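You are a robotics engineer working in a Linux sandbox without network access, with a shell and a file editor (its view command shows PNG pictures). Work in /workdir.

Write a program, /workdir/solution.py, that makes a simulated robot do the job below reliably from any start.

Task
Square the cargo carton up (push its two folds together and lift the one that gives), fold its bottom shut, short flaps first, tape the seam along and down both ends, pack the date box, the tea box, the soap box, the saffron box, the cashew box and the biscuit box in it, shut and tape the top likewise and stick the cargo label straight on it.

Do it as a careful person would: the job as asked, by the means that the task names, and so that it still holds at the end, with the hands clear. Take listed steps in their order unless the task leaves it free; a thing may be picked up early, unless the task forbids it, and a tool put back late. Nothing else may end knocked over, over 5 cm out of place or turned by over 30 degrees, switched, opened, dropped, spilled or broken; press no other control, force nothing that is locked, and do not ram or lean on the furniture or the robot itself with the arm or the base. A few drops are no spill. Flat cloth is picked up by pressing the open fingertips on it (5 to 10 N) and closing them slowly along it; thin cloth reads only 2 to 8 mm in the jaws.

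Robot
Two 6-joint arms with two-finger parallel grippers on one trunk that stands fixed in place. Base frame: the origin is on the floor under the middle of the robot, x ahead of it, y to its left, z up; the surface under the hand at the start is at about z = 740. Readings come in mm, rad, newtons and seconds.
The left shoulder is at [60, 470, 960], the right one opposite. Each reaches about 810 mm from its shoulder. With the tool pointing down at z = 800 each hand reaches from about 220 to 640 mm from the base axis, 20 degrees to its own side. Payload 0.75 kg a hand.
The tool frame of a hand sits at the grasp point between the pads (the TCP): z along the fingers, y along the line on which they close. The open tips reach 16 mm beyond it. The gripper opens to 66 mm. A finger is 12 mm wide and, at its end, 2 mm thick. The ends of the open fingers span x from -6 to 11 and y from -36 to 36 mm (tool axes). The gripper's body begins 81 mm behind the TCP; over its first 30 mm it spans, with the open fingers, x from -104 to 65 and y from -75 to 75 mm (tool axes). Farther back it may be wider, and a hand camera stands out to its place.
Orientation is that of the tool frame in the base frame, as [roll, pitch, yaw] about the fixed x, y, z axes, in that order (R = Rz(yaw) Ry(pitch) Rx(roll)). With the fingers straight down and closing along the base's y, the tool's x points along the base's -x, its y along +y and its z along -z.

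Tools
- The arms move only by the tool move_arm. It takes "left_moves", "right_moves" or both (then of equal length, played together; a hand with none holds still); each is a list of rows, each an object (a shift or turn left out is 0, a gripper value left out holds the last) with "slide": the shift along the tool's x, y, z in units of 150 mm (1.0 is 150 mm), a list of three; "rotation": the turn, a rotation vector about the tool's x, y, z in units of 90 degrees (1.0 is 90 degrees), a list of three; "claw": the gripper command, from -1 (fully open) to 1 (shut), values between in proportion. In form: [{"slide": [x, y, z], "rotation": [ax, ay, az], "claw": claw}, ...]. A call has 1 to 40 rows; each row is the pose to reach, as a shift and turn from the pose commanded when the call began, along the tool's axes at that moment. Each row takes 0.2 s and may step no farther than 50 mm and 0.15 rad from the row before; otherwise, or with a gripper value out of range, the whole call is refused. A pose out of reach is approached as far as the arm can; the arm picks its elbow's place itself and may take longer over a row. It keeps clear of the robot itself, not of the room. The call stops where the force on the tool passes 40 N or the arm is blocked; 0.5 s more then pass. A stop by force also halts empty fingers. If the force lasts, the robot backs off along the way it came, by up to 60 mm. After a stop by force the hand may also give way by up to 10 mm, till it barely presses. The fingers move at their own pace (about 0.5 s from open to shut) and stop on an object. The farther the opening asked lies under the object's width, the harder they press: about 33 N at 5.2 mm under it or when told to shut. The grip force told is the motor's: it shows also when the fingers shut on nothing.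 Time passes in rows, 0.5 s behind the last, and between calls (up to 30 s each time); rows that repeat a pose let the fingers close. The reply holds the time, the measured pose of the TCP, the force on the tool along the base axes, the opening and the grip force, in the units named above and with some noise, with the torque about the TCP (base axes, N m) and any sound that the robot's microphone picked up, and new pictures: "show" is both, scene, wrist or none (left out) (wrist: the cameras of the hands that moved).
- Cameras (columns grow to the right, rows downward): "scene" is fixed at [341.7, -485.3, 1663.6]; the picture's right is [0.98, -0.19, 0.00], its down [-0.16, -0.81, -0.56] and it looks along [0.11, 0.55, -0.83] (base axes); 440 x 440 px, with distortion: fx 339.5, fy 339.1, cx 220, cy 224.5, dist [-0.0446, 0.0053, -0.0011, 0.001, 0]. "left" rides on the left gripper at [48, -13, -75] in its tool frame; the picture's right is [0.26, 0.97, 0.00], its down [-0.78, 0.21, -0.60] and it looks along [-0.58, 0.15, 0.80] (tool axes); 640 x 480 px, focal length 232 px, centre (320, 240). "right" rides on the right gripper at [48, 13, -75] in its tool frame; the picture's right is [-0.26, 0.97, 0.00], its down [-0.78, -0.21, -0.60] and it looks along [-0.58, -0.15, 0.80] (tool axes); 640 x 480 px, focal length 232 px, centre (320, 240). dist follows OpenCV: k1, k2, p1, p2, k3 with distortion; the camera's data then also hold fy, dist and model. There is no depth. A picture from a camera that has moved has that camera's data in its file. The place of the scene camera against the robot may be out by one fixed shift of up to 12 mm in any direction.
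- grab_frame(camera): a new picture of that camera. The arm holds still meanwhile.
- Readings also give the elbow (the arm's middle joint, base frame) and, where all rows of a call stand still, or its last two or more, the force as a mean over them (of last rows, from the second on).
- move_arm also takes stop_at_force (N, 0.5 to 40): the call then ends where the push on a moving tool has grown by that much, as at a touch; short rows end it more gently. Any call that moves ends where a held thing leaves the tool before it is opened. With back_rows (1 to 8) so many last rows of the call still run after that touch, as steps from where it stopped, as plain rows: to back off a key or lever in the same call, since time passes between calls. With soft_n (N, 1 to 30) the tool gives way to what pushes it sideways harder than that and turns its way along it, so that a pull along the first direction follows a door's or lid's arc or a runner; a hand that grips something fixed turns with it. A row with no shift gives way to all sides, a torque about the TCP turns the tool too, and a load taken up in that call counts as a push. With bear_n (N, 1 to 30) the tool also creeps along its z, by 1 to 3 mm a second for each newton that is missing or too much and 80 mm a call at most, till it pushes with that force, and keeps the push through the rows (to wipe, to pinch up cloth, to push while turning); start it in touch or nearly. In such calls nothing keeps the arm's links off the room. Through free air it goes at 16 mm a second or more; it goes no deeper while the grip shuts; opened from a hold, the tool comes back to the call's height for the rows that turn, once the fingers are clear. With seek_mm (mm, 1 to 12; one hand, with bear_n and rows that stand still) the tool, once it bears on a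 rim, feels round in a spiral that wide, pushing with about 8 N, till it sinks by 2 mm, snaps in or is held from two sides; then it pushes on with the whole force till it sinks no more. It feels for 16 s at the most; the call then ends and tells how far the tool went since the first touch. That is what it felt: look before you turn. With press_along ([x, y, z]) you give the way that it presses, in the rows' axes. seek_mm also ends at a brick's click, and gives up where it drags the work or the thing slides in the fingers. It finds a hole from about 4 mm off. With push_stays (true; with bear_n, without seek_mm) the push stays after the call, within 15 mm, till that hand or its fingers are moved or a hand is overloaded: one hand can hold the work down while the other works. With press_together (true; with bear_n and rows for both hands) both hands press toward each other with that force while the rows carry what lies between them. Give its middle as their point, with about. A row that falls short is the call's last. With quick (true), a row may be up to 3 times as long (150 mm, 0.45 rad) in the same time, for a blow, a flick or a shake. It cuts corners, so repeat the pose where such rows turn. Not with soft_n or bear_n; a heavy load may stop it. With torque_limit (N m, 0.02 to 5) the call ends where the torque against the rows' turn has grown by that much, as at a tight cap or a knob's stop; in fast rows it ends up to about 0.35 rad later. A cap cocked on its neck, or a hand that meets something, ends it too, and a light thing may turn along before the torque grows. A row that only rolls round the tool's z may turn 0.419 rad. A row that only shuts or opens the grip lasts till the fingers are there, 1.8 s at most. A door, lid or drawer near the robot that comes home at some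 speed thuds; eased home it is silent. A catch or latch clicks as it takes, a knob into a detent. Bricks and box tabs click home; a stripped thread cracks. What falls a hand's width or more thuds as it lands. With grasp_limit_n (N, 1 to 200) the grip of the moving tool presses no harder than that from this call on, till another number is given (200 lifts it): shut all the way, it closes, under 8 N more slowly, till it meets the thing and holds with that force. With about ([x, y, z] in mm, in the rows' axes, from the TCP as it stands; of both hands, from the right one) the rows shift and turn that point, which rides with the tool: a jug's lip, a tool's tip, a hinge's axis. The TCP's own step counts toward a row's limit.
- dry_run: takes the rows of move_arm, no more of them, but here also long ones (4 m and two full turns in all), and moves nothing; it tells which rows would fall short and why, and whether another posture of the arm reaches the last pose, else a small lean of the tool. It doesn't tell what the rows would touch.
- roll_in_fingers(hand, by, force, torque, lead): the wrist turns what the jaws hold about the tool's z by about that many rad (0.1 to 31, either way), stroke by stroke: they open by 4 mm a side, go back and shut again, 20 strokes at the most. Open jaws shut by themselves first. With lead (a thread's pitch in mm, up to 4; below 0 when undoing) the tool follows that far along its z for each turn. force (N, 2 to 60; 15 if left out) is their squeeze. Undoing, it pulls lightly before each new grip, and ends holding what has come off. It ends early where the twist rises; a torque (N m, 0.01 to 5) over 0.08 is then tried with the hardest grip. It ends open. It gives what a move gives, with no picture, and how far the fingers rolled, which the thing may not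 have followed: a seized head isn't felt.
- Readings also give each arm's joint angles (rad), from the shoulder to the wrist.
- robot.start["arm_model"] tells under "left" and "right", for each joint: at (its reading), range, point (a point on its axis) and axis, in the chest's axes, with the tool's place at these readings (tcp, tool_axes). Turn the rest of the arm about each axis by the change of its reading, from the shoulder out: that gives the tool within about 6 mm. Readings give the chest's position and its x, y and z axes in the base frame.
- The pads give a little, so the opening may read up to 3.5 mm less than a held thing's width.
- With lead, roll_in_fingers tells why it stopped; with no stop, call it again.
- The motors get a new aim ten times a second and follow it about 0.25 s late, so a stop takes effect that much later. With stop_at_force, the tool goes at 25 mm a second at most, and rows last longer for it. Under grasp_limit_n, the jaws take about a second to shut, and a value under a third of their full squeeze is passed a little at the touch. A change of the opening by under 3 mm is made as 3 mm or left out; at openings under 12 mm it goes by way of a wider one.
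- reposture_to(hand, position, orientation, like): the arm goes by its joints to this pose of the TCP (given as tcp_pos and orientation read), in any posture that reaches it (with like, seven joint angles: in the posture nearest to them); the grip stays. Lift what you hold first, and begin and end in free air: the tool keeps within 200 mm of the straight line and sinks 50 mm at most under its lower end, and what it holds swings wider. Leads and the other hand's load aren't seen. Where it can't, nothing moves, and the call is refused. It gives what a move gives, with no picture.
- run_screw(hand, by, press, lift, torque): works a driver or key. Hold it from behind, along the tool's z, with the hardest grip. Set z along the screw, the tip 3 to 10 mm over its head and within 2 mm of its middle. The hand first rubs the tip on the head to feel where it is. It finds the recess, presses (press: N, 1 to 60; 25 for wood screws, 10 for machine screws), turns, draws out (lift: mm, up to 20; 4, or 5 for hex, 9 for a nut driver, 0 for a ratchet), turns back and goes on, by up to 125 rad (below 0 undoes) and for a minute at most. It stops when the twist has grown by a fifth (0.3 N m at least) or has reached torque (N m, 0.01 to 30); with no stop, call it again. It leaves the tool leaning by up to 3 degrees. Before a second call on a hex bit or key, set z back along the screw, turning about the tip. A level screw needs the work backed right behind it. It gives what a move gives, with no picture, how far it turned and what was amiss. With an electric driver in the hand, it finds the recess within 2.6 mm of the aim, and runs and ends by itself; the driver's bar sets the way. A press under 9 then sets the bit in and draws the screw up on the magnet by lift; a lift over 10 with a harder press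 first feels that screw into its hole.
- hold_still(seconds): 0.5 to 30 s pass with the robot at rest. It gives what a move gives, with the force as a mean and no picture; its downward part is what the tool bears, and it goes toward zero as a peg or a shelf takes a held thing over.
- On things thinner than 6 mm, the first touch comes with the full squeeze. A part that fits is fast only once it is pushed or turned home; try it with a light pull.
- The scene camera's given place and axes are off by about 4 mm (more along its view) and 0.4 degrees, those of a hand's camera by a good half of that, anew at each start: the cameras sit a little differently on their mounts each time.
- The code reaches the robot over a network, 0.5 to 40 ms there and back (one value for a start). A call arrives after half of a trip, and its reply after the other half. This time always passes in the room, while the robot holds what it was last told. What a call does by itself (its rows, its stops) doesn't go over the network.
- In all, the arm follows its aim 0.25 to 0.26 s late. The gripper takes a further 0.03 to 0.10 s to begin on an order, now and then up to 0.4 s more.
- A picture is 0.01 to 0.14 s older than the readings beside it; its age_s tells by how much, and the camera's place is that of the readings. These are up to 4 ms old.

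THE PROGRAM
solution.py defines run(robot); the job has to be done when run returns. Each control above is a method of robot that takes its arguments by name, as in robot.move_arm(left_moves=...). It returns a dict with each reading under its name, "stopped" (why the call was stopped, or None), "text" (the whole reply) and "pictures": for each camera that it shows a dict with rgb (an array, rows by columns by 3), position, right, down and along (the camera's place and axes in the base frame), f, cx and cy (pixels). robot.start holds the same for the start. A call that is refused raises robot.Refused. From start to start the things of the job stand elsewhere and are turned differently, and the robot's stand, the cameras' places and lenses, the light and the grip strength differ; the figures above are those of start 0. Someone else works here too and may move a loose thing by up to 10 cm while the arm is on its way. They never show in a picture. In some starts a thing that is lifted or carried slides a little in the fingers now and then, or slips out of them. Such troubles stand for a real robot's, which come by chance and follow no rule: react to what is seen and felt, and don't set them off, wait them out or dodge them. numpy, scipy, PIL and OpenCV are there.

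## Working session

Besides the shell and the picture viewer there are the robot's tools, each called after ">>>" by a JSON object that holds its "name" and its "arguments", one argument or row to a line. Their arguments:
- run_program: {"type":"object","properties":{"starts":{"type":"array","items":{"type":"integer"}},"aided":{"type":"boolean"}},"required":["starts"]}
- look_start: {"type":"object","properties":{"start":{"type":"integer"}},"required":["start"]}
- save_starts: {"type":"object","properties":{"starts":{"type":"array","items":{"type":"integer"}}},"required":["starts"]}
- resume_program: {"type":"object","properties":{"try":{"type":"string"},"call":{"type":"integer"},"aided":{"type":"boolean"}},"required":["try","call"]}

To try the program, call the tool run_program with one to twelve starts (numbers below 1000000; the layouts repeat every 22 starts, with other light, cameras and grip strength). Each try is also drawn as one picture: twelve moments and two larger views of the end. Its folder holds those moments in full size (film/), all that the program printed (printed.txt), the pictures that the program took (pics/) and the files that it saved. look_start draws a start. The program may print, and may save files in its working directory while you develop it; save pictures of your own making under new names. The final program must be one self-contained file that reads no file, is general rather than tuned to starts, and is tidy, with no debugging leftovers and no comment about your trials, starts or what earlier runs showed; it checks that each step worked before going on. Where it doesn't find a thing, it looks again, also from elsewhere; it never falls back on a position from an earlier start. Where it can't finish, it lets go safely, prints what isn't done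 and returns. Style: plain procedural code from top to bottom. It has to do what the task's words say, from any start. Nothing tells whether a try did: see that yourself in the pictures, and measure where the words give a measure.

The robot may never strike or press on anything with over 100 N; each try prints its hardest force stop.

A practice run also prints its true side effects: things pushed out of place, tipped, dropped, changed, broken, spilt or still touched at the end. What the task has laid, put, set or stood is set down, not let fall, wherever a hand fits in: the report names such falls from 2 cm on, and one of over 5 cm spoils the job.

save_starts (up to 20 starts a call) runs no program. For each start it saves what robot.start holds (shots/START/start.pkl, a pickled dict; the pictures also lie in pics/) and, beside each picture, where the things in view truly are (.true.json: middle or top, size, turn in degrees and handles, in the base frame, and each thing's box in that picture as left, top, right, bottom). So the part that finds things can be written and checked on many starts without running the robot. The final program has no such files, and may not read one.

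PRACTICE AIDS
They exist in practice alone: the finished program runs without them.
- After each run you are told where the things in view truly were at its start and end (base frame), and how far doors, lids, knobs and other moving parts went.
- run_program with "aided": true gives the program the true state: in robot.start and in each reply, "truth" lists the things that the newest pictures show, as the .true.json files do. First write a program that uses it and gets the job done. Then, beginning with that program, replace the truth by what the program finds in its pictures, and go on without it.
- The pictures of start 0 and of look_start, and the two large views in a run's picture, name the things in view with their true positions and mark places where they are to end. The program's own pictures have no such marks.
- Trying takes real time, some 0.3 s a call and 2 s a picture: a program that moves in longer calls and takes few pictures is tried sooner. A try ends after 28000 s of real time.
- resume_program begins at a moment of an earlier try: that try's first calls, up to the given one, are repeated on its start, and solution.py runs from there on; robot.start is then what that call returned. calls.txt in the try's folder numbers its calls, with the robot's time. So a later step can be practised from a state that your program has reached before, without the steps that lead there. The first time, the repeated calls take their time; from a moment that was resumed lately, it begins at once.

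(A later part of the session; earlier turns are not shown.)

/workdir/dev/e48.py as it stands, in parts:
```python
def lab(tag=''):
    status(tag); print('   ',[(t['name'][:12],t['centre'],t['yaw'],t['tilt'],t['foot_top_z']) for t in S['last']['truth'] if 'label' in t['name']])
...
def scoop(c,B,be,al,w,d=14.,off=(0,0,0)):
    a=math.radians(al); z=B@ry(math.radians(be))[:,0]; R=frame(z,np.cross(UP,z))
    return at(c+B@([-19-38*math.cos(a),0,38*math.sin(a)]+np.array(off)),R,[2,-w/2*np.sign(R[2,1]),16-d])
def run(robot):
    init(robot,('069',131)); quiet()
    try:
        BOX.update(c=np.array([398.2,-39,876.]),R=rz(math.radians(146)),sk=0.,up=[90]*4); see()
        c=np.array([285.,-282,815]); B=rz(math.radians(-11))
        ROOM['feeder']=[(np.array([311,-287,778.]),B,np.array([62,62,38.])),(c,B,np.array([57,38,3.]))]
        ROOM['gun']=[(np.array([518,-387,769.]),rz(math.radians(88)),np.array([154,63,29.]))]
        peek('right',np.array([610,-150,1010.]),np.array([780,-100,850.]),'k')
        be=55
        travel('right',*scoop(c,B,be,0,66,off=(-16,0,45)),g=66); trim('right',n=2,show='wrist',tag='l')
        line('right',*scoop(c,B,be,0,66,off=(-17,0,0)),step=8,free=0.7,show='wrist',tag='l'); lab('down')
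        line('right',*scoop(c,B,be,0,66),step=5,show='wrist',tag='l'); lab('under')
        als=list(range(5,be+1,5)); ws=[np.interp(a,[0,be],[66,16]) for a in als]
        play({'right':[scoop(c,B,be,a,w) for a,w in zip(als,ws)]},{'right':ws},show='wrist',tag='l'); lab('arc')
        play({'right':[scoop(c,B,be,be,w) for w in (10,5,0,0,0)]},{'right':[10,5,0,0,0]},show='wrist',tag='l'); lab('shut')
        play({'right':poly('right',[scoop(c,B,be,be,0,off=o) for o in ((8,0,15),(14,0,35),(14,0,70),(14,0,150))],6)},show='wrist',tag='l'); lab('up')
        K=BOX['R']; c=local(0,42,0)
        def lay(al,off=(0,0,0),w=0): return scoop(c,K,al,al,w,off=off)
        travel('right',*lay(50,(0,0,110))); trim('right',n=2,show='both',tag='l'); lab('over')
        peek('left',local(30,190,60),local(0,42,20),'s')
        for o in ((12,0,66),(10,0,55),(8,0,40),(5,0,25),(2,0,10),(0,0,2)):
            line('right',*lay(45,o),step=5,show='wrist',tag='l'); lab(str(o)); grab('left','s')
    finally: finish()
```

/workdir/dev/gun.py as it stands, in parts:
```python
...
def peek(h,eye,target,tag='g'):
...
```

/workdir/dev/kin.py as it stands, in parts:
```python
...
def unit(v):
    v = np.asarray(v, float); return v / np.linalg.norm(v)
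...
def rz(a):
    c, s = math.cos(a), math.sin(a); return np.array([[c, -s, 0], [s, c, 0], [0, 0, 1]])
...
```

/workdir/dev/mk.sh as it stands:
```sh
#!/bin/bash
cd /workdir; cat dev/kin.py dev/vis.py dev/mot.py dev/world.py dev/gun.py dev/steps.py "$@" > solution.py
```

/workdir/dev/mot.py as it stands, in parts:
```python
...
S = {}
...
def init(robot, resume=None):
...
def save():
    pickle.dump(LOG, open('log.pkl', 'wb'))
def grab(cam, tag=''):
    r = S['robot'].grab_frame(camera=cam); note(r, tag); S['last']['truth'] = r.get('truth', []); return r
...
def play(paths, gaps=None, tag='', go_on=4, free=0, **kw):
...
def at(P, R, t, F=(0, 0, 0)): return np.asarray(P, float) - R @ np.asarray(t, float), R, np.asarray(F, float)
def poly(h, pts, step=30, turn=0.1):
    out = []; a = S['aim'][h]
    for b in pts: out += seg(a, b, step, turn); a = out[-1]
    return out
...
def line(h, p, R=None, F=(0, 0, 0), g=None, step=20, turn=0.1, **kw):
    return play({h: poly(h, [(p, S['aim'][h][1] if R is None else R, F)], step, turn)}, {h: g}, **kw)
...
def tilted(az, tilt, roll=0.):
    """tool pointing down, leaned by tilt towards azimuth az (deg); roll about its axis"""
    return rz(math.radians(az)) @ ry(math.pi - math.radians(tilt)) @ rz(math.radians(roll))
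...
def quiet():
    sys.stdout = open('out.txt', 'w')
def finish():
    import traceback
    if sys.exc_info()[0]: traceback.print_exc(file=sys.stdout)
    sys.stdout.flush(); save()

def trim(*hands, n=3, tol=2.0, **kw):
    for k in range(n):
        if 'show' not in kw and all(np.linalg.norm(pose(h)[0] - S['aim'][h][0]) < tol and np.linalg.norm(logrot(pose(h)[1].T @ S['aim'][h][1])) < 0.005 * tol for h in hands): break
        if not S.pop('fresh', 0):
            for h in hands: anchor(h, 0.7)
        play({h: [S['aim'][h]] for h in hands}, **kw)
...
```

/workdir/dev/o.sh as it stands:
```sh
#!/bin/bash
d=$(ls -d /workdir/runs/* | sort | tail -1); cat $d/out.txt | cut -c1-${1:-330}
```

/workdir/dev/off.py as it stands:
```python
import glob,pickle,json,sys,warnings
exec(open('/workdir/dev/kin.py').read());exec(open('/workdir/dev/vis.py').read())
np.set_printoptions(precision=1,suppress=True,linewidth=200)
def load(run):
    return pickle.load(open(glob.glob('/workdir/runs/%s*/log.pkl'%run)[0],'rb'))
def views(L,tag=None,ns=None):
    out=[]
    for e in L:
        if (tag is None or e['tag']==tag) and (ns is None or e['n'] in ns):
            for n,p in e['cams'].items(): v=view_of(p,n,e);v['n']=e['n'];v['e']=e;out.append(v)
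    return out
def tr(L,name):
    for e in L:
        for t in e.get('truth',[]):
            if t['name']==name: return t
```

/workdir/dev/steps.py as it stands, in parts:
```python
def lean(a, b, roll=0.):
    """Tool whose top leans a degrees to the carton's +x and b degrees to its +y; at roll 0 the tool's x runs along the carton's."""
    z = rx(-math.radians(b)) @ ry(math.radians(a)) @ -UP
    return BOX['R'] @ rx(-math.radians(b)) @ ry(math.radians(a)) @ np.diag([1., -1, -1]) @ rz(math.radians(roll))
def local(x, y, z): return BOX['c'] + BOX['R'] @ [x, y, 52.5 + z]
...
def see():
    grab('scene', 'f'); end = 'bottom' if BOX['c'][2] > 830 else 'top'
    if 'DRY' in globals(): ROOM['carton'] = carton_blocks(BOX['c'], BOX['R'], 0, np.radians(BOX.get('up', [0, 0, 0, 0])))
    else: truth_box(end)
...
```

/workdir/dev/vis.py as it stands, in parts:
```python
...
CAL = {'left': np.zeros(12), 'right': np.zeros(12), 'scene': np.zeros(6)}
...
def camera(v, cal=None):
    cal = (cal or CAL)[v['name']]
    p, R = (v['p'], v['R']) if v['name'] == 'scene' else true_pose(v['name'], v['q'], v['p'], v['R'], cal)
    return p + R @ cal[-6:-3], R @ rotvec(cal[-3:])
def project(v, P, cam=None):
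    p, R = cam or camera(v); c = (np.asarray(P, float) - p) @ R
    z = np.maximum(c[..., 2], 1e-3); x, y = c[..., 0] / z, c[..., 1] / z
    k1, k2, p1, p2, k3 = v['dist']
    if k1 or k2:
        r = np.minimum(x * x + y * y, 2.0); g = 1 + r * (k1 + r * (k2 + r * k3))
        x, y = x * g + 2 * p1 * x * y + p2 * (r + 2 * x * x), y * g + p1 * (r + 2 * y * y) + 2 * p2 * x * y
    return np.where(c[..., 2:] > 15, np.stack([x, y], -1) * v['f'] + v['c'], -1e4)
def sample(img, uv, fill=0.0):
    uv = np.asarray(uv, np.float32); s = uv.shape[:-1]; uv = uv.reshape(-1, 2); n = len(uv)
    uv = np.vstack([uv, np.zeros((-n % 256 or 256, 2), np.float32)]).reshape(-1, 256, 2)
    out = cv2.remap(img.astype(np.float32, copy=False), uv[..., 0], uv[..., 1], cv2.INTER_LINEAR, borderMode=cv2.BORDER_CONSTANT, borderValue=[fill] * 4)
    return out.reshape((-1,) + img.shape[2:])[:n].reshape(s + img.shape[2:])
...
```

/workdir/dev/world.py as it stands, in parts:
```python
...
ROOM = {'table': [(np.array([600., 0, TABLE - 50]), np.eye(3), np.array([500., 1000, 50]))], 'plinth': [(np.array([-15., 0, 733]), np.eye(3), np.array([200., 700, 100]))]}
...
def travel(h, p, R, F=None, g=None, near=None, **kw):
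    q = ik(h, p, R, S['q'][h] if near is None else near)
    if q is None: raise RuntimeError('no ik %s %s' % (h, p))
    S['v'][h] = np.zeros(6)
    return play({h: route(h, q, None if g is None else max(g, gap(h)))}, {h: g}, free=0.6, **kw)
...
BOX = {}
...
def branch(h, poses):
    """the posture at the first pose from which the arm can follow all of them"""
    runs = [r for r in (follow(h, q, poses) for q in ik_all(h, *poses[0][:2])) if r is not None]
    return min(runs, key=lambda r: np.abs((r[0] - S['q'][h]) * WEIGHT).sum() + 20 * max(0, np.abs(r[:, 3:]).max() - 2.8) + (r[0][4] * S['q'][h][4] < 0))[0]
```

```bash
cd /workdir; dev/o.sh 200 | cut -c1-170 | head -24; python3 - <<'E'
exec(open('/workdir/dev/off.py').read())
from PIL import Image
L=load('077'); V=views(L,'k'); CAL.update(L[-1]['cal']); v=V[0]; eye=camera(v)[0]; T=np.array([773,-120,850.])
z=unit(T-eye); x=unit(np.cross(z,[0,0,1])); y=np.cross(z,x); a,b=np.meshgrid(np.linspace(-230,230,900),np.linspace(-150,150,587))
A=sample(v['rgb'],project(v,T+a[...,None]*x+b[...,None]*y)).astype(np.uint8)
W=[cv2.resize(v['rgb'],(450,337)) for v in views(L,'l')]
W=np.vstack([np.hstack(W[0:4:1][1:4]),np.hstack(W[4:7])])
Image.fromarray(np.vstack([np.pad(A,((0,0),(0,450),(0,0))),W])).save('/workdir/v.png')
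E
```

```text
carton [392.2 -34.  876. ] -214.0 2.2
138 l !! None ["right hand out of reach, approached as far as the arm can: row 6 (row 6: the arm would meet the robot's body; short by 6.0 mm and 0.0 rad)"]
138 down |l [ 349  402 1053] d[-1  2  3] F[0 0 0] g0 |r [ 237 -275  842] d[0 0 0] F[0 1 1] g66 | bbf90 fbf90 lbf90 ltf-0 lw88 (array([ 348, -108,  876]), -34.0, 90)
    [('cargo label', [290.0, -285.0, 815.0], -99.0, 0, [814.0, 816.0]), ('label feeder', [315.0, -289.0, 777.0], -99.0, 0, [740.0, 815.0])]
139 under |l [ 349  402 1053] d[-1  2  3] F[ 1  1 -1] g0 |r [ 253 -278  836] d[-1  0  1] F[-2 -2  1] g66 | bbf90 fbf90 lbf90 ltf-0 lw88 (array([ 348, -108,  876]), -34.0,
    [('cargo label', [290.0, -285.0, 815.0], -99.0, 0, [814.0, 816.0]), ('label feeder', [315.0, -289.0, 777.0], -99.0, 0, [740.0, 815.0])]
140 arc |l [ 349  402 1054] d[-1  2  4] F[0 0 0] g0 |r [ 250 -277  852] d[0 0 0] F[ 0  0 -2] g16 | bbf90 fbf90 lbf90 ltf-0 lw88 (array([ 348, -108,  876]), -34.0, 90)
    [('cargo label', [297.0, -287.0, 831.0], -99.0, 0, [815.0, 847.0]), ('label feeder', [315.0, -289.0, 777.0], -99.0, 0, [740.0, 815.0])]
141 shut |l [ 349  402 1054] d[-1  2  4] F[ 1  0 -1] g0 |r [ 244 -275  849] d[1 1 1] F[0 2 2] g0 | bbf90 fbf90 lbf90 ltf-0 lw88 (array([ 348, -108,  876]), -34.0, 90)
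    [('cargo label', [299.0, -287.0, 831.0], -99.0, 1, [815.0, 847.0]), ('label feeder', [316.0, -289.0, 777.0], -99.0, 0, [740.0, 815.0])]
142 up |l [ 349  403 1054] d[-1  3  4] F[0 0 0] g0 |r [ 257 -278  998] d[0 1 0] F[-1  0 -2] g0 | bbf90 fbf90 lbf90 ltf-0 lw88 (array([ 348, -108,  876]), -34.0, 90)
    [('cargo label', [291.0, -286.0, 946.0], -100.0, 63, [896.0, 995.0]), ('label feeder', [316.0, -289.0, 777.0], -99.0, 0, [740.0, 815.0])]
Traceback (most recent call last):
  File "solution.py", line 713, in run
    travel('right',*lay(50,(0,0,110))); trim('right',n=2,show='both',tag='l'); lab('over')
    ~~~~~~^^^^^^^^^^^^^^^^^^^^^^^^^^^^
  File "solution.py", line 440, in travel
    if q is None: raise RuntimeError('no ik %s %s' % (h, p))
                  ^^^^^^^^^^^^^^^^^^^^^^^^^^^^^^^^^^^^^^^^^^
RuntimeError: no ik right [ 406.9  -92.1 1069.1]
```

View /workdir/v.png

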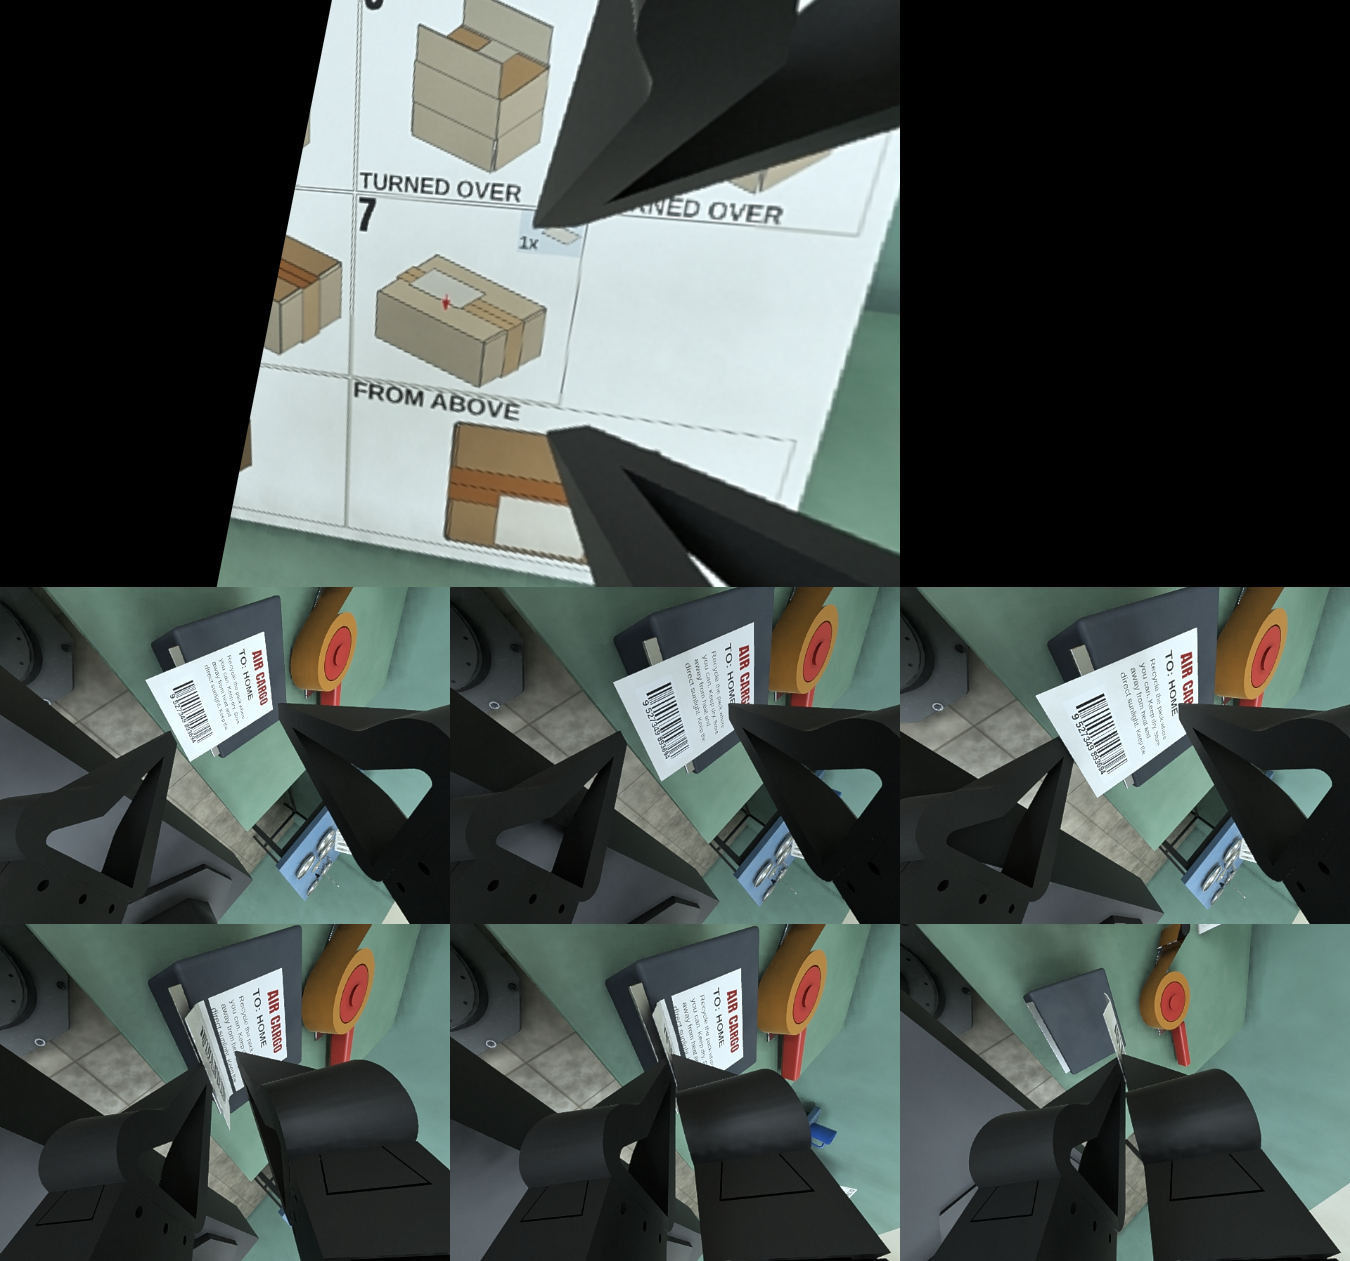

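```bash
cd /workdir; python3 - <<'E'
s=open('dev/e48.py').read()
h=s[:s.index('def run')]
open('dev/e49.py','w').write(h+'''def run(robot):
    init(robot,('077',142)); quiet()
    try:
        BOX.update(c=np.array([392.2,-34,876.]),R=rz(math.radians(146)),sk=0.,up=[90]*4); see()
        ROOM['feeder']=[(np.array([311,-287,778.]),rz(-0.16),np.array([62,62,38.]))]
        K=BOX['R']; c=local(0,42,0)
        def lay(al,off=(0,0,0),w=0): return scoop(c,K,al,al,w,off=off)
        line('right',np.array([300,-250,1045.]))
        line('right',*lay(40,(10,0,75))); trim('right',n=2,show='both',tag='l'); lab('over')
        peek('left',local(110,130,50),local(0,42,20),'s')
        for o in ((10,0,60),(8,0,50),(6,0,38),(4,0,24),(2,0,10),(0,0,2)):
            line('right',*lay(40,o),step=5,show='wrist',tag='l'); lab(str(o)); grab('left','s')
    finally: finish()
''')
E
dev/mk.sh dev/e49.py
```

```text
(no output)
```

>>> {"name": "resume_program", "arguments": {
  "try": "077_start18",
  "call": 142,
  "aided": true
}}

```text
start 18: the program ran to its end; ended at 359 s after 19 calls; force stops 0; side effects: parcel label is still touched; picture: runs/078_start18/film.png
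truly, at the start (base frame, mm): cargo carton middle [383.0, 102.0, 742.0], turned -86.0 degrees; date box middle [331.0, 334.0, 758.0], turned 96.0 degrees; cargo carton inside top [339.0, 99.0, 828.0], turned -86.0 degrees; tea box middle [611.0, 442.0, 760.0], turned 66.0 degrees; soap box middle [308.0, 450.0, 755.0], turned -153.0 degrees; saffron box middle [509.0, 342.0, 751.0], turned -74.0 degrees; cashew box middle [619.0, 307.0, 759.0], turned 99.0 degrees; biscuit box middle [452.0, 475.0, 757.0], turned -20.0 degrees; cargo label middle [292.0, -286.0, 815.0], turned -101.0 degrees; cargo carton back bottom flap middle [300.0, -74.0, 752.0], turned to 0.0 degrees (shut 90.0, open 0.0); cargo carton back wall middle [394.0, -68.0, 752.0], turned to 178.0 degrees (shut 90.0, open 0.0); cargo carton front bottom flap middle [289.0, 96.0, 742.0], turned to 0.0 degrees (shut 90.0, open 0.0); cargo carton left bottom flap middle [291.0, 131.0, 749.0], turned to 0.0 degrees (shut 90.0, open 0.0); cargo carton left wall middle [381.0, 137.0, 749.0], turned to 2.0 degrees (shut 90.0, open 0.0); cargo carton back top flap middle [488.0, -62.0, 752.0], turned to 0.0 degrees (shut 90.0, open 0.0); cargo carton front top flap middle [477.0, 108.0, 742.0], turned to 0.0 degrees (shut 90.0, open 0.0)
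truly, at the end (base frame, mm): cargo carton middle [348.0, -108.0, 876.0], turned -34.0 degrees; date box middle [331.0, 334.0, 758.0], turned 96.0 degrees; cargo carton inside top [396.0, -36.0, 921.0], turned -34.0 degrees; tea box middle [611.0, 442.0, 760.0], turned 66.0 degrees; soap box middle [308.0, 450.0, 755.0], turned -153.0 degrees; saffron box middle [509.0, 342.0, 751.0], turned -74.0 degrees; cashew box middle [619.0, 307.0, 759.0], turned 99.0 degrees; biscuit box middle [452.0, 475.0, 757.0], turned -20.0 degrees; cargo label middle [397.0, -138.0, 1046.0], turned -46.0 degrees; cargo carton left bottom flap middle [333.0, 5.0, 923.0], turned to 90.0 degrees (shut 90.0, open 0.0); cargo carton front bottom flap middle [372.0, -72.0, 927.0], turned to 90.2 degrees (shut 90.0, open 0.0); cargo carton back bottom flap middle [426.0, -3.0, 927.0], turned to 90.3 degrees (shut 90.0, open 0.0); cargo carton left wall middle [297.0, 30.0, 876.0], turned to 87.8 degrees (shut 90.0, open 0.0); cargo carton right bottom flap middle [465.0, -80.0, 923.0], turned to 90.0 degrees (shut 90.0, open 0.0); cargo carton back wall middle [449.0, 33.0, 876.0], turned to 92.2 degrees (shut 90.0, open 0.0); cargo carton left top flap middle [297.0, 30.0, 787.0], turned to -0.0 degrees (shut 90.0, open 0.0)
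truly, parts that move: cargo carton back bottom flap turns from 90 (shut) to 0 (open) degrees: 0 at the start, 0 to 90.3 on the way, 90.3 at the end; cargo carton back wall turns from 90 (shut) to 0 (open) degrees: 178 at the start, 92.2 to 178 on the way, 92.2 at the end; cargo carton front bottom flap turns from 90 (shut) to 0 (open) degrees: 0 at the start, 0 to 90.2 on the way, 90.2 at the end; cargo carton left bottom flap turns from 90 (shut) to 0 (open) degrees: 0 at the start, 0 to 90 on the way, 90 at the end; cargo carton left wall turns from 90 (shut) to 0 (open) degrees: 2 at the start, 2 to 87.8 on the way, 87.8 at the end; cargo carton back top flap turns from 90 (shut) to 0 (open) degrees: 0 at the start, 0 to 0.8 on the way, 0.8 at the end; cargo carton front top flap turns from 90 (shut) to 0 (open) degrees: 0 at the start, 0 to 1.6 on the way, 1.6 at the end; cargo carton left top flap turns from 90 (shut) to 0 (open) degrees: -0 at the start, -0 to -0 on the way, -0 at the end
```

```bash
cd /workdir; dev/o.sh 300 | cut -c1-250 | head -24; python3 dev/up.py - 3 left:s 375,-75,960 260
```

```text
carton [392.2 -34.  876. ] -214.0 2.2
JUMP right  8 [ 44.4 -17.4 120.8   1.4  37.5  96.2] [ 47.  -18.3 121.2 172.9 -39.1 -71.1]
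145  !! None ['right hand out of reach, approached as far as the arm can: row 9 (row 9: joint 4 at its end (1 is at the shoulder); short by 6.0 mm and 0.035 rad)']
JUMP right l 0 [ 45.8 -17.7 121.2  -4.4  33.4 101.2] [ 45.8 -17.7 121.3 175.6 -33.4 -78.9]
147 over |l [ 349  403 1054] d[-1  3  4] F[0 0 0] g0 |r [ 350 -183 1066] d[10 11 18] F[0 4 0] g0 | bbf90 fbf90 lbf90 rbf90 ftf2 lw88 rw88 (array([ 348, -108,  876]), -34.0, 90)
    [('cargo label', [385.0, -158.0, 1019.0], -50.0, 54, [972.0, 1065.0])]
150 l !! None ['right hand out of reach, approached as far as the arm can: row 1 (row 1: joint 4 at its end (1 is at the shoulder); short by 9.0 mm and 0.052 rad)']
150 (10, 0, 60) |l [308 -44 987] d[-2 -1 -1] F[-1  4  0] g0 |r [ 350 -182 1066] d[0 0 0] F[-2  3  1] g0 | bbf90 fbf90 lbf90 rbf90 ltf-0 bw92 lw88 (array([ 348, -108,  876]), -34.0, 90)
    [('cargo label', [385.0, -156.0, 1020.0], -50.0, 52, [974.0, 1065.0])]
JUMP right l 0 [  43.7  -17.   120.8 -174.3  -26.6  -92. ] [ 46.  -17.9 121.  174.9 -27.3 -78.1]
JUMP right l 11 [ 28.8   4.5 103.4  54.4  58.6   5. ] [  29.3    1.9  106.1 -125.8  -55.  -171.9]
152 l !! None ['right hand out of reach, approached as far as the arm can: row 1 (row 1: joint 4 at its end (1 is at the shoulder); short by 10.0 mm and 0.07 rad)']
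152 (8, 0, 50) |l [308 -44 987] d[-2 -1 -1] F[-1  5  0] g0 |r [ 351 -181 1067] d[0 0 0] F[-2  3  0] g0 | bbf90 fbf90 lbf90 rbf90 ltf-0 bw92 lw88 (array([ 348, -108,  876]), -34.0, 90)
    [('cargo label', [386.0, -155.0, 1021.0], -49.0, 51, [976.0, 1066.0])]
JUMP right l 0 [  43.7  -17.   120.9 -174.3  -26.1  -93.1] [ 46.  -17.9 121.  174.9 -26.9 -79.3]
JUMP right l 11 [ 28.9   3.7 105.1  54.9  56.5   4.6] [  29.5    1.3  107.6 -125.4  -53.  -172.2]
154 l !! None ['right hand out of reach, approached as far as the arm can: row 1 (row 1: joint 4 at its end (1 is at the shoulder); short by 9.0 mm and 0.07 rad)']
154 (6, 0, 38) |l [308 -44 987] d[-2 -1 -1] F[ 0  4 -1] g0 |r [ 350 -180 1068] d[0 0 0] F[-2  2 -1] g0 | bbf90 fbf90 lbf90 rbf90 ltf-0 bw92 lw88 (array([ 348, -108,  876]), -34.0, 90)
    [('cargo label', [385.0, -153.0, 1022.0], -49.0, 51, [977.0, 1067.0])]
JUMP right l 0 [ 44.2 -17.  121.    4.7  25.7  88.2] [ 46.2 -17.9 121.  174.9 -26.5 -79.3]
156 l !! None ['right hand out of reach, approached as far as the arm can: row 1 (row 1: joint 4 at its end (1 is at the shoulder); short by 20.0 mm and 0.087 rad)']
156 (4, 0, 24) |l [308 -44 987] d[-2 -1 -1] F[-1  4  0] g0 |r [ 351 -176 1072] d[0 0 0] F[-4  0 -3] g0 | bbf90 fbf90 lbf90 rbf90 ltf-0 bw92 lw88 (array([ 348, -108,  876]), -34.0, 90)
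    [('cargo label', [388.0, -148.0, 1028.0], -48.0, 49, [985.0, 1072.0])]
JUMP right l 0 [ 44.4 -17.  121.    4.8  24.1  87.9] [ 46.4 -17.8 120.9 174.7 -25.1 -79.5]
/workdir/runs/078_start18 7 (1440, 1152)
```

View /workdir/v.png

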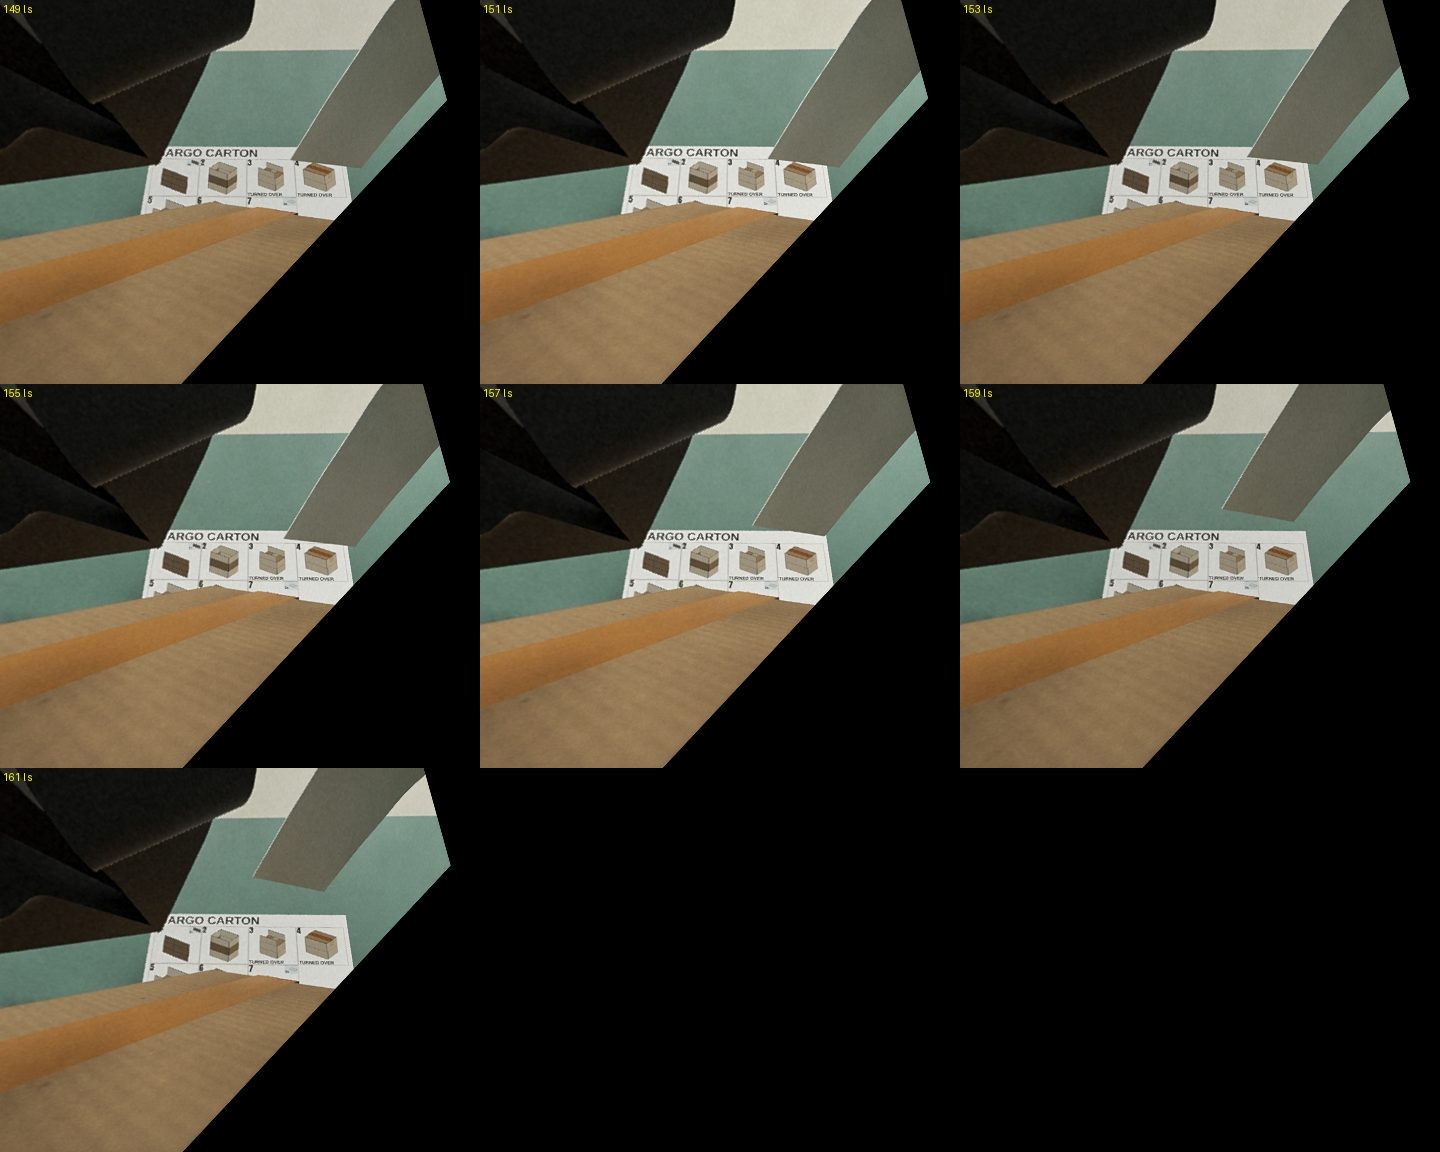

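```bash
cd /workdir; python3 - <<'E'
s=open('dev/e49.py').read()
s=s.replace("line('right',*lay(40,(10,0,75)));","HELD['right']=np.array([[0,0,40,35],[0,0,85,35.]]); travel('right',*lay(40,(10,0,75)),near=branch('right',[lay(40,(10,0,75)),lay(40)]));")
open('dev/e49.py','w').write(s)
E
dev/mk.sh dev/e49.py
```

```text
(no output)
```

>>> {"name": "resume_program", "arguments": {
  "try": "077_start18",
  "call": 142,
  "aided": true
}}

```text
start 18: the program ran to its end; ended at 361 s after 17 calls; force stops 0; side effects: parcel label is still touched; picture: runs/079_start18/film.png
truly, at the start (base frame, mm): cargo carton middle [383.0, 102.0, 742.0], turned -86.0 degrees; date box middle [331.0, 334.0, 758.0], turned 96.0 degrees; cargo carton inside top [339.0, 99.0, 828.0], turned -86.0 degrees; tea box middle [611.0, 442.0, 760.0], turned 66.0 degrees; soap box middle [308.0, 450.0, 755.0], turned -153.0 degrees; saffron box middle [509.0, 342.0, 751.0], turned -74.0 degrees; cashew box middle [619.0, 307.0, 759.0], turned 99.0 degrees; biscuit box middle [452.0, 475.0, 757.0], turned -20.0 degrees; cargo label middle [292.0, -286.0, 815.0], turned -101.0 degrees; cargo carton back bottom flap middle [300.0, -74.0, 752.0], turned to 0.0 degrees (shut 90.0, open 0.0); cargo carton back wall middle [394.0, -68.0, 752.0], turned to 178.0 degrees (shut 90.0, open 0.0); cargo carton front bottom flap middle [289.0, 96.0, 742.0], turned to 0.0 degrees (shut 90.0, open 0.0); cargo carton left bottom flap middle [291.0, 131.0, 749.0], turned to 0.0 degrees (shut 90.0, open 0.0); cargo carton left wall middle [381.0, 137.0, 749.0], turned to 2.0 degrees (shut 90.0, open 0.0); cargo carton back top flap middle [488.0, -62.0, 752.0], turned to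 0.0 degrees (shut 90.0, open 0.0); cargo carton front top flap middle [477.0, 108.0, 742.0], turned to 0.0 degrees (shut 90.0, open 0.0)
truly, at the end (base frame, mm): cargo carton middle [348.0, -108.0, 876.0], turned -34.0 degrees; date box middle [331.0, 334.0, 758.0], turned 96.0 degrees; cargo carton inside top [396.0, -36.0, 921.0], turned -34.0 degrees; tea box middle [611.0, 442.0, 760.0], turned 66.0 degrees; soap box middle [308.0, 450.0, 755.0], turned -153.0 degrees; saffron box middle [509.0, 342.0, 751.0], turned -74.0 degrees; cashew box middle [619.0, 307.0, 759.0], turned 99.0 degrees; biscuit box middle [452.0, 475.0, 757.0], turned -20.0 degrees; cargo label middle [369.0, -59.0, 942.0], turned 56.0 degrees; cargo carton front bottom flap middle [372.0, -72.0, 927.0], turned to 90.2 degrees (shut 90.0, open 0.0); cargo carton right bottom flap middle [465.0, -80.0, 923.0], turned to 90.0 degrees (shut 90.0, open 0.0); cargo carton back bottom flap middle [425.0, -3.0, 927.0], turned to 90.2 degrees (shut 90.0, open 0.0); cargo carton right wall middle [500.0, -105.0, 876.0], turned to 87.8 degrees (shut 90.0, open 0.0); cargo carton left bottom flap middle [332.0, 5.0, 923.0], turned to 90.0 degrees (shut 90.0, open 0.0); cargo carton back wall middle [449.0, 33.0, 876.0], turned to 92.2 degrees (shut 90.0, open 0.0); cargo carton left wall middle [297.0, 30.0, 876.0], turned to 87.8 degrees (shut 90.0, open 0.0)
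truly, parts that move: cargo carton back bottom flap turns from 90 (shut) to 0 (open) degrees: 0 at the start, 0 to 90.3 on the way, 90.2 at the end; cargo carton back wall turns from 90 (shut) to 0 (open) degrees: 178 at the start, 92.2 to 178 on the way, 92.2 at the end; cargo carton front bottom flap turns from 90 (shut) to 0 (open) degrees: 0 at the start, 0 to 90.2 on the way, 90.2 at the end; cargo carton left bottom flap turns from 90 (shut) to 0 (open) degrees: 0 at the start, 0 to 90 on the way, 90 at the end; cargo carton left wall turns from 90 (shut) to 0 (open) degrees: 2 at the start, 2 to 87.8 on the way, 87.8 at the end; cargo carton back top flap turns from 90 (shut) to 0 (open) degrees: 0 at the start, 0 to 0.8 on the way, 0.8 at the end; cargo carton front top flap turns from 90 (shut) to 0 (open) degrees: 0 at the start, 0 to 0 on the way, 0 at the end; cargo carton left top flap turns from 90 (shut) to 0 (open) degrees: -0 at the start, -0 to -0 on the way, -0 at the end
```

```bash
cd /workdir; dev/o.sh 300 | cut -c1-150 | head -24; python3 dev/up.py - 4 left:s 375,-75,950 220
```

```text
carton [392.2 -34.  876. ] -214.0 2.2
147 over |l [ 349  403 1054] d[-1  3  4] F[ 0  1 -1] g0 |r [ 403  -90 1028] d[ 0 -1 -1] F[5 3 0] g0 | bbf90 fbf90 lbf90 rbf90 bw92 lw88 rw88 (array([ 
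    [('cargo label', [375.0, -64.0, 983.0], 57.0, 52, [940.0, 1026.0])]
no peek [228.3 -80.2 978.5]
148 (10, 0, 60) |l [ 349  403 1054] d[-1  3  4] F[ 0 -1  0] g0 |r [ 402  -90 1017] d[0 0 3] F[6 4 1] g0 | bbf90 fbf90 lbf90 rbf90 bw92 lw88 rw88 (arra
    [('cargo label', [375.0, -63.0, 971.0], 56.0, 51, [929.0, 1014.0])]
150 (8, 0, 50) |l [ 349  403 1054] d[-1  3  4] F[ 0  0 -1] g0 |r [ 404  -91 1007] d[-1 -1  3] F[2 0 0] g0 | bbf90 fbf90 lbf90 rbf90 bw92 lw88 rw88 (ar
    [('cargo label', [371.0, -61.0, 966.0], 57.0, 43, [929.0, 1004.0])]
152 (6, 0, 38) |l [ 349  403 1054] d[-1  3  4] F[1 0 0] g0 |r [405 -92 992] d[-1 -1  0] F[2 1 2] g0 | bbf90 fbf90 lbf90 rbf90 bw92 lw88 rw88 (array([ 
    [('cargo label', [369.0, -59.0, 959.0], 56.0, 32, [929.0, 989.0])]
154 (4, 0, 24) |l [ 349  403 1054] d[-1  3  4] F[ 1 -1  0] g0 |r [407 -93 980] d[-1  0  2] F[1 0 1] g0 | bbf90 fbf90 lbf90 rbf90 bw92 lw88 rw88 (array
    [('cargo label', [369.0, -59.0, 953.0], 56.0, 25, [929.0, 978.0])]
156 (2, 0, 10) |l [ 349  403 1054] d[-1  3  4] F[ 0  0 -1] g0 |r [409 -95 964] d[-1 -1  0] F[2 1 1] g0 | bbf90 fbf90 lbf90 rbf90 bw92 lw88 rw88 (array
    [('cargo label', [369.0, -59.0, 945.0], 56.0, 9, [929.0, 962.0])]
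158 (0, 0, 2) |l [ 349  403 1054] d[-1  3  4] F[ 1 -1  0] g0 |r [410 -95 957] d[-1  0  1] F[1 1 1] g0 | bbf90 fbf90 lbf90 rbf90 bw92 lw88 rw88 (array(
    [('cargo label', [369.0, -59.0, 942.0], 56.0, 1, [929.0, 955.0])]
/workdir/runs/079_start18 6 (1500, 600)
```

View /workdir/v.png

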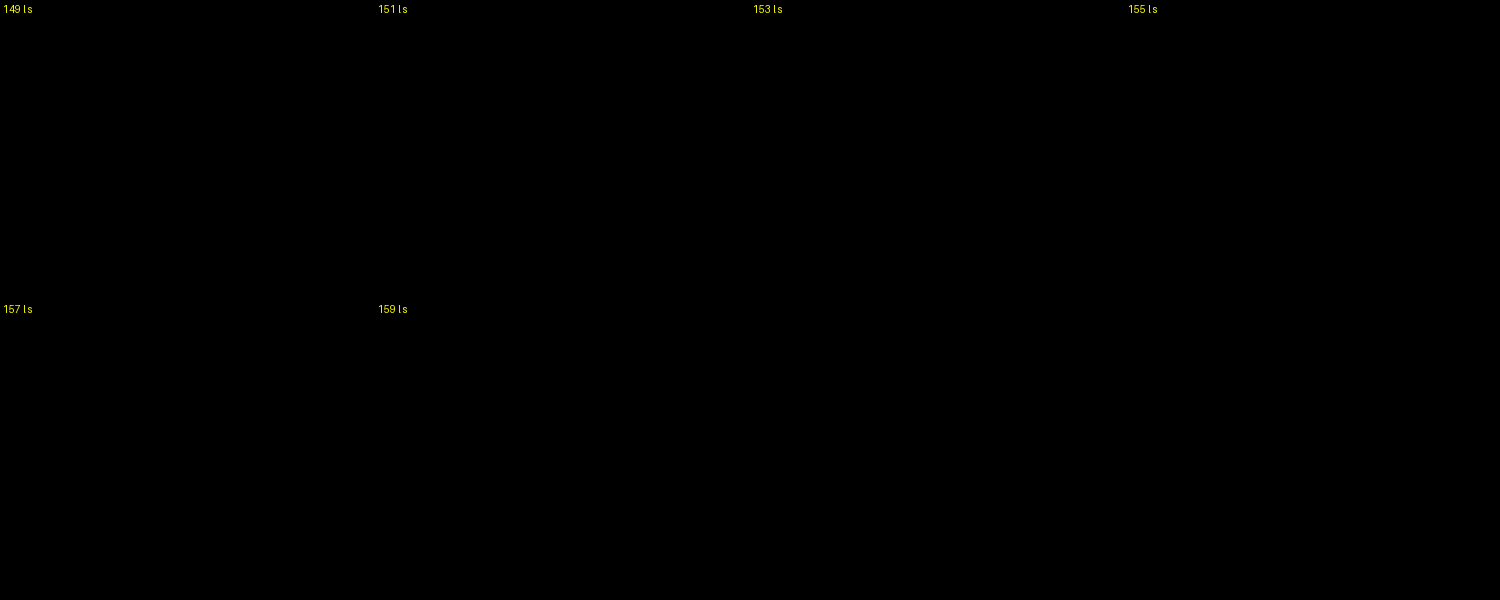

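```bash
cd /workdir; python3 - <<'E'
s=open('dev/e48.py').read()
h=s[:s.index('def run')]
open('dev/e50.py','w').write(h+'''def run(robot):
    init(robot,('079',158)); quiet()
    try:
        BOX.update(c=np.array([392.2,-34,876.]),R=rz(math.radians(146)),sk=0.,up=[90]*4); see()
        K=BOX['R']; c=local(0,42,0)
        def lay(al,off=(0,0,0),w=0): return scoop(c,K,al,al,w,off=off)
        def dab(x,y,z,F=0.,w=40): return at(local(x,y,z),lean(38,-10,180),[4,0,16],[0,0,-F])
        travel('left',*dab(55,34,50),g=36); trim('left',n=1,show='both',tag='l'); lab('over')
        play({'left':poly('left',[dab(48,34,10),dab(48,34,0),dab(48,34,0,7)],5)},show='both',tag='l'); lab('press')
        play({'right':[lay(40,(0,0,2),w) for w in (4,8,12,14,14)]},{'right':[4,8,12,14,14]},show='both',tag='l'); lab('open')
        p,R,F=S['aim']['right']
        for d in (10,22,50):
            line('right',p-R[:,2]*d-K[:,0]*d*0.3,step=4,show='both',tag='l'); lab('out')
        line('right',p-R[:,2]*50+[0,-90,50])
        play({'left':poly('left',[dab(48,34,0),dab(48,34,20),dab(-38,34,25)],10)},show='both',tag='l'); lab('free')
        play({'left':poly('left',[dab(-38,34,0),dab(-38,34,0,7),dab(58,34,0,7),dab(58,34,0),dab(58,34,30)],6)},show='both',tag='l'); lab('wiped')
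        print(S['last']['text'])
        travel('left',np.array([350,300,1050.]),tilted(0,0)); grab('scene','l')
        peek('right',local(-60,150,90),local(0,42,0),'s'); peek('right',local(-40,190,25),local(0,42,0),'s')
    finally: finish()
''')
E
dev/mk.sh dev/e50.py
```

```text
(no output)
```

>>> {"name": "resume_program", "arguments": {
  "try": "079_start18",
  "call": 158,
  "aided": true
}}

```text
start 18: the program ran to its end; ended at 405 s after 17 calls; force stops 0; side effects: parcel left is still touched; picture: runs/080_start18/film.png
truly, at the start (base frame, mm): cargo carton middle [383.0, 102.0, 742.0], turned -86.0 degrees; date box middle [331.0, 334.0, 758.0], turned 96.0 degrees; cargo carton inside top [339.0, 99.0, 828.0], turned -86.0 degrees; tea box middle [611.0, 442.0, 760.0], turned 66.0 degrees; soap box middle [308.0, 450.0, 755.0], turned -153.0 degrees; saffron box middle [509.0, 342.0, 751.0], turned -74.0 degrees; cashew box middle [619.0, 307.0, 759.0], turned 99.0 degrees; biscuit box middle [452.0, 475.0, 757.0], turned -20.0 degrees; cargo label middle [292.0, -286.0, 815.0], turned -101.0 degrees; cargo carton back bottom flap middle [300.0, -74.0, 752.0], turned to 0.0 degrees (shut 90.0, open 0.0); cargo carton back wall middle [394.0, -68.0, 752.0], turned to 178.0 degrees (shut 90.0, open 0.0); cargo carton front bottom flap middle [289.0, 96.0, 742.0], turned to 0.0 degrees (shut 90.0, open 0.0); cargo carton left bottom flap middle [291.0, 131.0, 749.0], turned to 0.0 degrees (shut 90.0, open 0.0); cargo carton left wall middle [381.0, 137.0, 749.0], turned to 2.0 degrees (shut 90.0, open 0.0); cargo carton back top flap middle [488.0, -62.0, 752.0], turned to 0.0 degrees (shut 90.0, open 0.0);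 cargo carton front top flap middle [477.0, 108.0, 742.0], turned to 0.0 degrees (shut 90.0, open 0.0)
truly, at the end (base frame, mm): cargo carton middle [274.0, -53.0, 876.0], turned -34.0 degrees; date box middle [331.0, 334.0, 758.0], turned 96.0 degrees; cargo carton inside top [323.0, 19.0, 921.0], turned -34.0 degrees; tea box middle [611.0, 442.0, 760.0], turned 66.0 degrees; soap box middle [308.0, 450.0, 755.0], turned -153.0 degrees; saffron box middle [509.0, 342.0, 751.0], turned -74.0 degrees; cashew box middle [619.0, 307.0, 759.0], turned 99.0 degrees; biscuit box middle [452.0, 475.0, 757.0], turned -20.0 degrees; cargo label middle [300.0, -6.0, 929.0], turned 56.0 degrees; cargo carton right bottom flap middle [392.0, -26.0, 923.0], turned to 89.9 degrees (shut 90.0, open 0.0); cargo carton right wall middle [427.0, -51.0, 876.0], turned to 87.8 degrees (shut 90.0, open 0.0); cargo carton front bottom flap middle [299.0, -17.0, 927.0], turned to 90.2 degrees (shut 90.0, open 0.0); cargo carton right top flap middle [426.0, -51.0, 787.0], turned to -0.0 degrees (shut 90.0, open 0.0); cargo carton back bottom flap middle [353.0, 52.0, 927.0], turned to 90.2 degrees (shut 90.0, open 0.0); label feeder middle [316.0, -289.0, 777.0], turned -99.0 degrees; cargo carton left bottom flap middle [260.0, 61.0, 923.0], turned to 89.9 degrees (shut 90.0, open 0.0)
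truly, parts that move: cargo carton back bottom flap turns from 90 (shut) to 0 (open) degrees: 0 at the start, 0 to 90.3 on the way, 90.2 at the end; cargo carton back wall turns from 90 (shut) to 0 (open) degrees: 178 at the start, 92.2 to 178 on the way, 92.2 at the end; cargo carton front bottom flap turns from 90 (shut) to 0 (open) degrees: 0 at the start, 0 to 90.2 on the way, 90.2 at the end; cargo carton left bottom flap turns from 90 (shut) to 0 (open) degrees: 0 at the start, 0 to 90 on the way, 89.9 at the end; cargo carton left wall turns from 90 (shut) to 0 (open) degrees: 2 at the start, 2 to 87.8 on the way, 87.8 at the end; cargo carton back top flap turns from 90 (shut) to 0 (open) degrees: 0 at the start, 0 to 0.8 on the way, 0.8 at the end; cargo carton front top flap turns from 90 (shut) to 0 (open) degrees: 0 at the start, 0 to 0.4 on the way, 0.4 at the end; cargo carton left top flap turns from 90 (shut) to 0 (open) degrees: -0 at the start, -0 to -0 on the way, -0 at the end
```

```bash
cd /workdir; dev/o.sh 300 | cut -c1-150 | grep -v 'left_\|right_\|chest' | head -34; python3 dev/up.py - 4 left,right:l,s 375,-65,935 200
```

```text
carton [392.2 -34.  876. ] -214.0 2.2
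161 over |l [318 -23 989] d[ 0 -1  0] F[0 2 0] g36 |r [410 -96 956] d[-1 -1  0] F[0 1 3] g0 | bbf90 fbf90 lbf90 rbf90 bw92 lw88 rw88 (array([ 348, -10
    [('cargo label', [369.0, -60.0, 941.0], 56.0, 0, [929.0, 954.0])]
162 press |l [324 -27 945] d[1 0 7] F[ 0  0 14] g36 |r [410 -96 956] d[-1 -1  0] F[1 0 4] g0 | bbf90 fbf90 lbf90 rbf90 bw92 lw88 rw88 (array([ 348, -1
    [('cargo label', [369.0, -60.0, 941.0], 56.0, 0, [929.0, 954.0])]
163 open |l [324 -27 945] d[1 0 7] F[-2 -1 15] g36 |r [407 -94 963] d[ 0 -2  1] F[6 3 0] g12 | bbf90 fbf90 lbf90 rbf90 ltf-0 bw92 lw88 (array([ 348, -
    [('cargo label', [369.0, -60.0, 942.0], 56.0, 0, [929.0, 955.0])]
164 out |l [324 -27 945] d[1 0 7] F[-1  1 14] g36 |r [414 -99 969] d[-2 -1  1] F[-7 -4  0] g12 | bbf90 fbf90 lbf90 rbf90 ltf-0 bw92 lw88 (array([ 348,
    [('cargo label', [369.0, -60.0, 941.0], 56.0, 0, [929.0, 954.0])]
165 out |l [324 -27 945] d[1 0 7] F[-2  1 14] g36 |r [ 426 -106  976] d[-1  0  1] F[-7 -4  0] g12 | bbf90 fbf90 lbf90 rbf90 bw92 lw88 rw88 (array([ 34
    [('cargo label', [373.0, -62.0, 929.0], 56.0, 0, [929.0, 929.0])]
166 out |l [324 -27 945] d[1 0 7] F[-2  0 14] g36 |r [ 449 -122  994] d[-2  0  1] F[-6 -3 -1] g12 | bbf90 fbf90 lbf90 rbf90 bw92 lw88 rw88 (array([ 34
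    [('cargo label', [373.0, -62.0, 929.0], 56.0, 0, [929.0, 929.0])]
168 free |l [395 -72 962] d[ 0  2 -2] F[-3  4  0] g36 |r [ 438 -206 1046] d[-1 -2  2] F[ 5  1 -1] g12 | bbf90 fbf90 lbf90 rbf90 bw92 lw88 rw88 (array(
    [('cargo label', [373.0, -62.0, 929.0], 56.0, 0, [929.0, 929.0])]
169 wiped |l [316 -19 967] d[ 0  2 -1] F[ 0  0 -2] g36 |r [ 438 -207 1046] d[-1 -3  3] F[4 1 1] g12 | bbf90 fbf90 lbf90 rbf90 bw92 lw88 rw88 (array([2
    [('cargo label', [300.0, -6.0, 929.0], 56.0, 0, [929.0, 929.0])]
clock: 391.6
left joints allow a turn about the tool's z of: [0.698, -5.236]
/workdir/runs/080_start18 10 (1500, 900)
```

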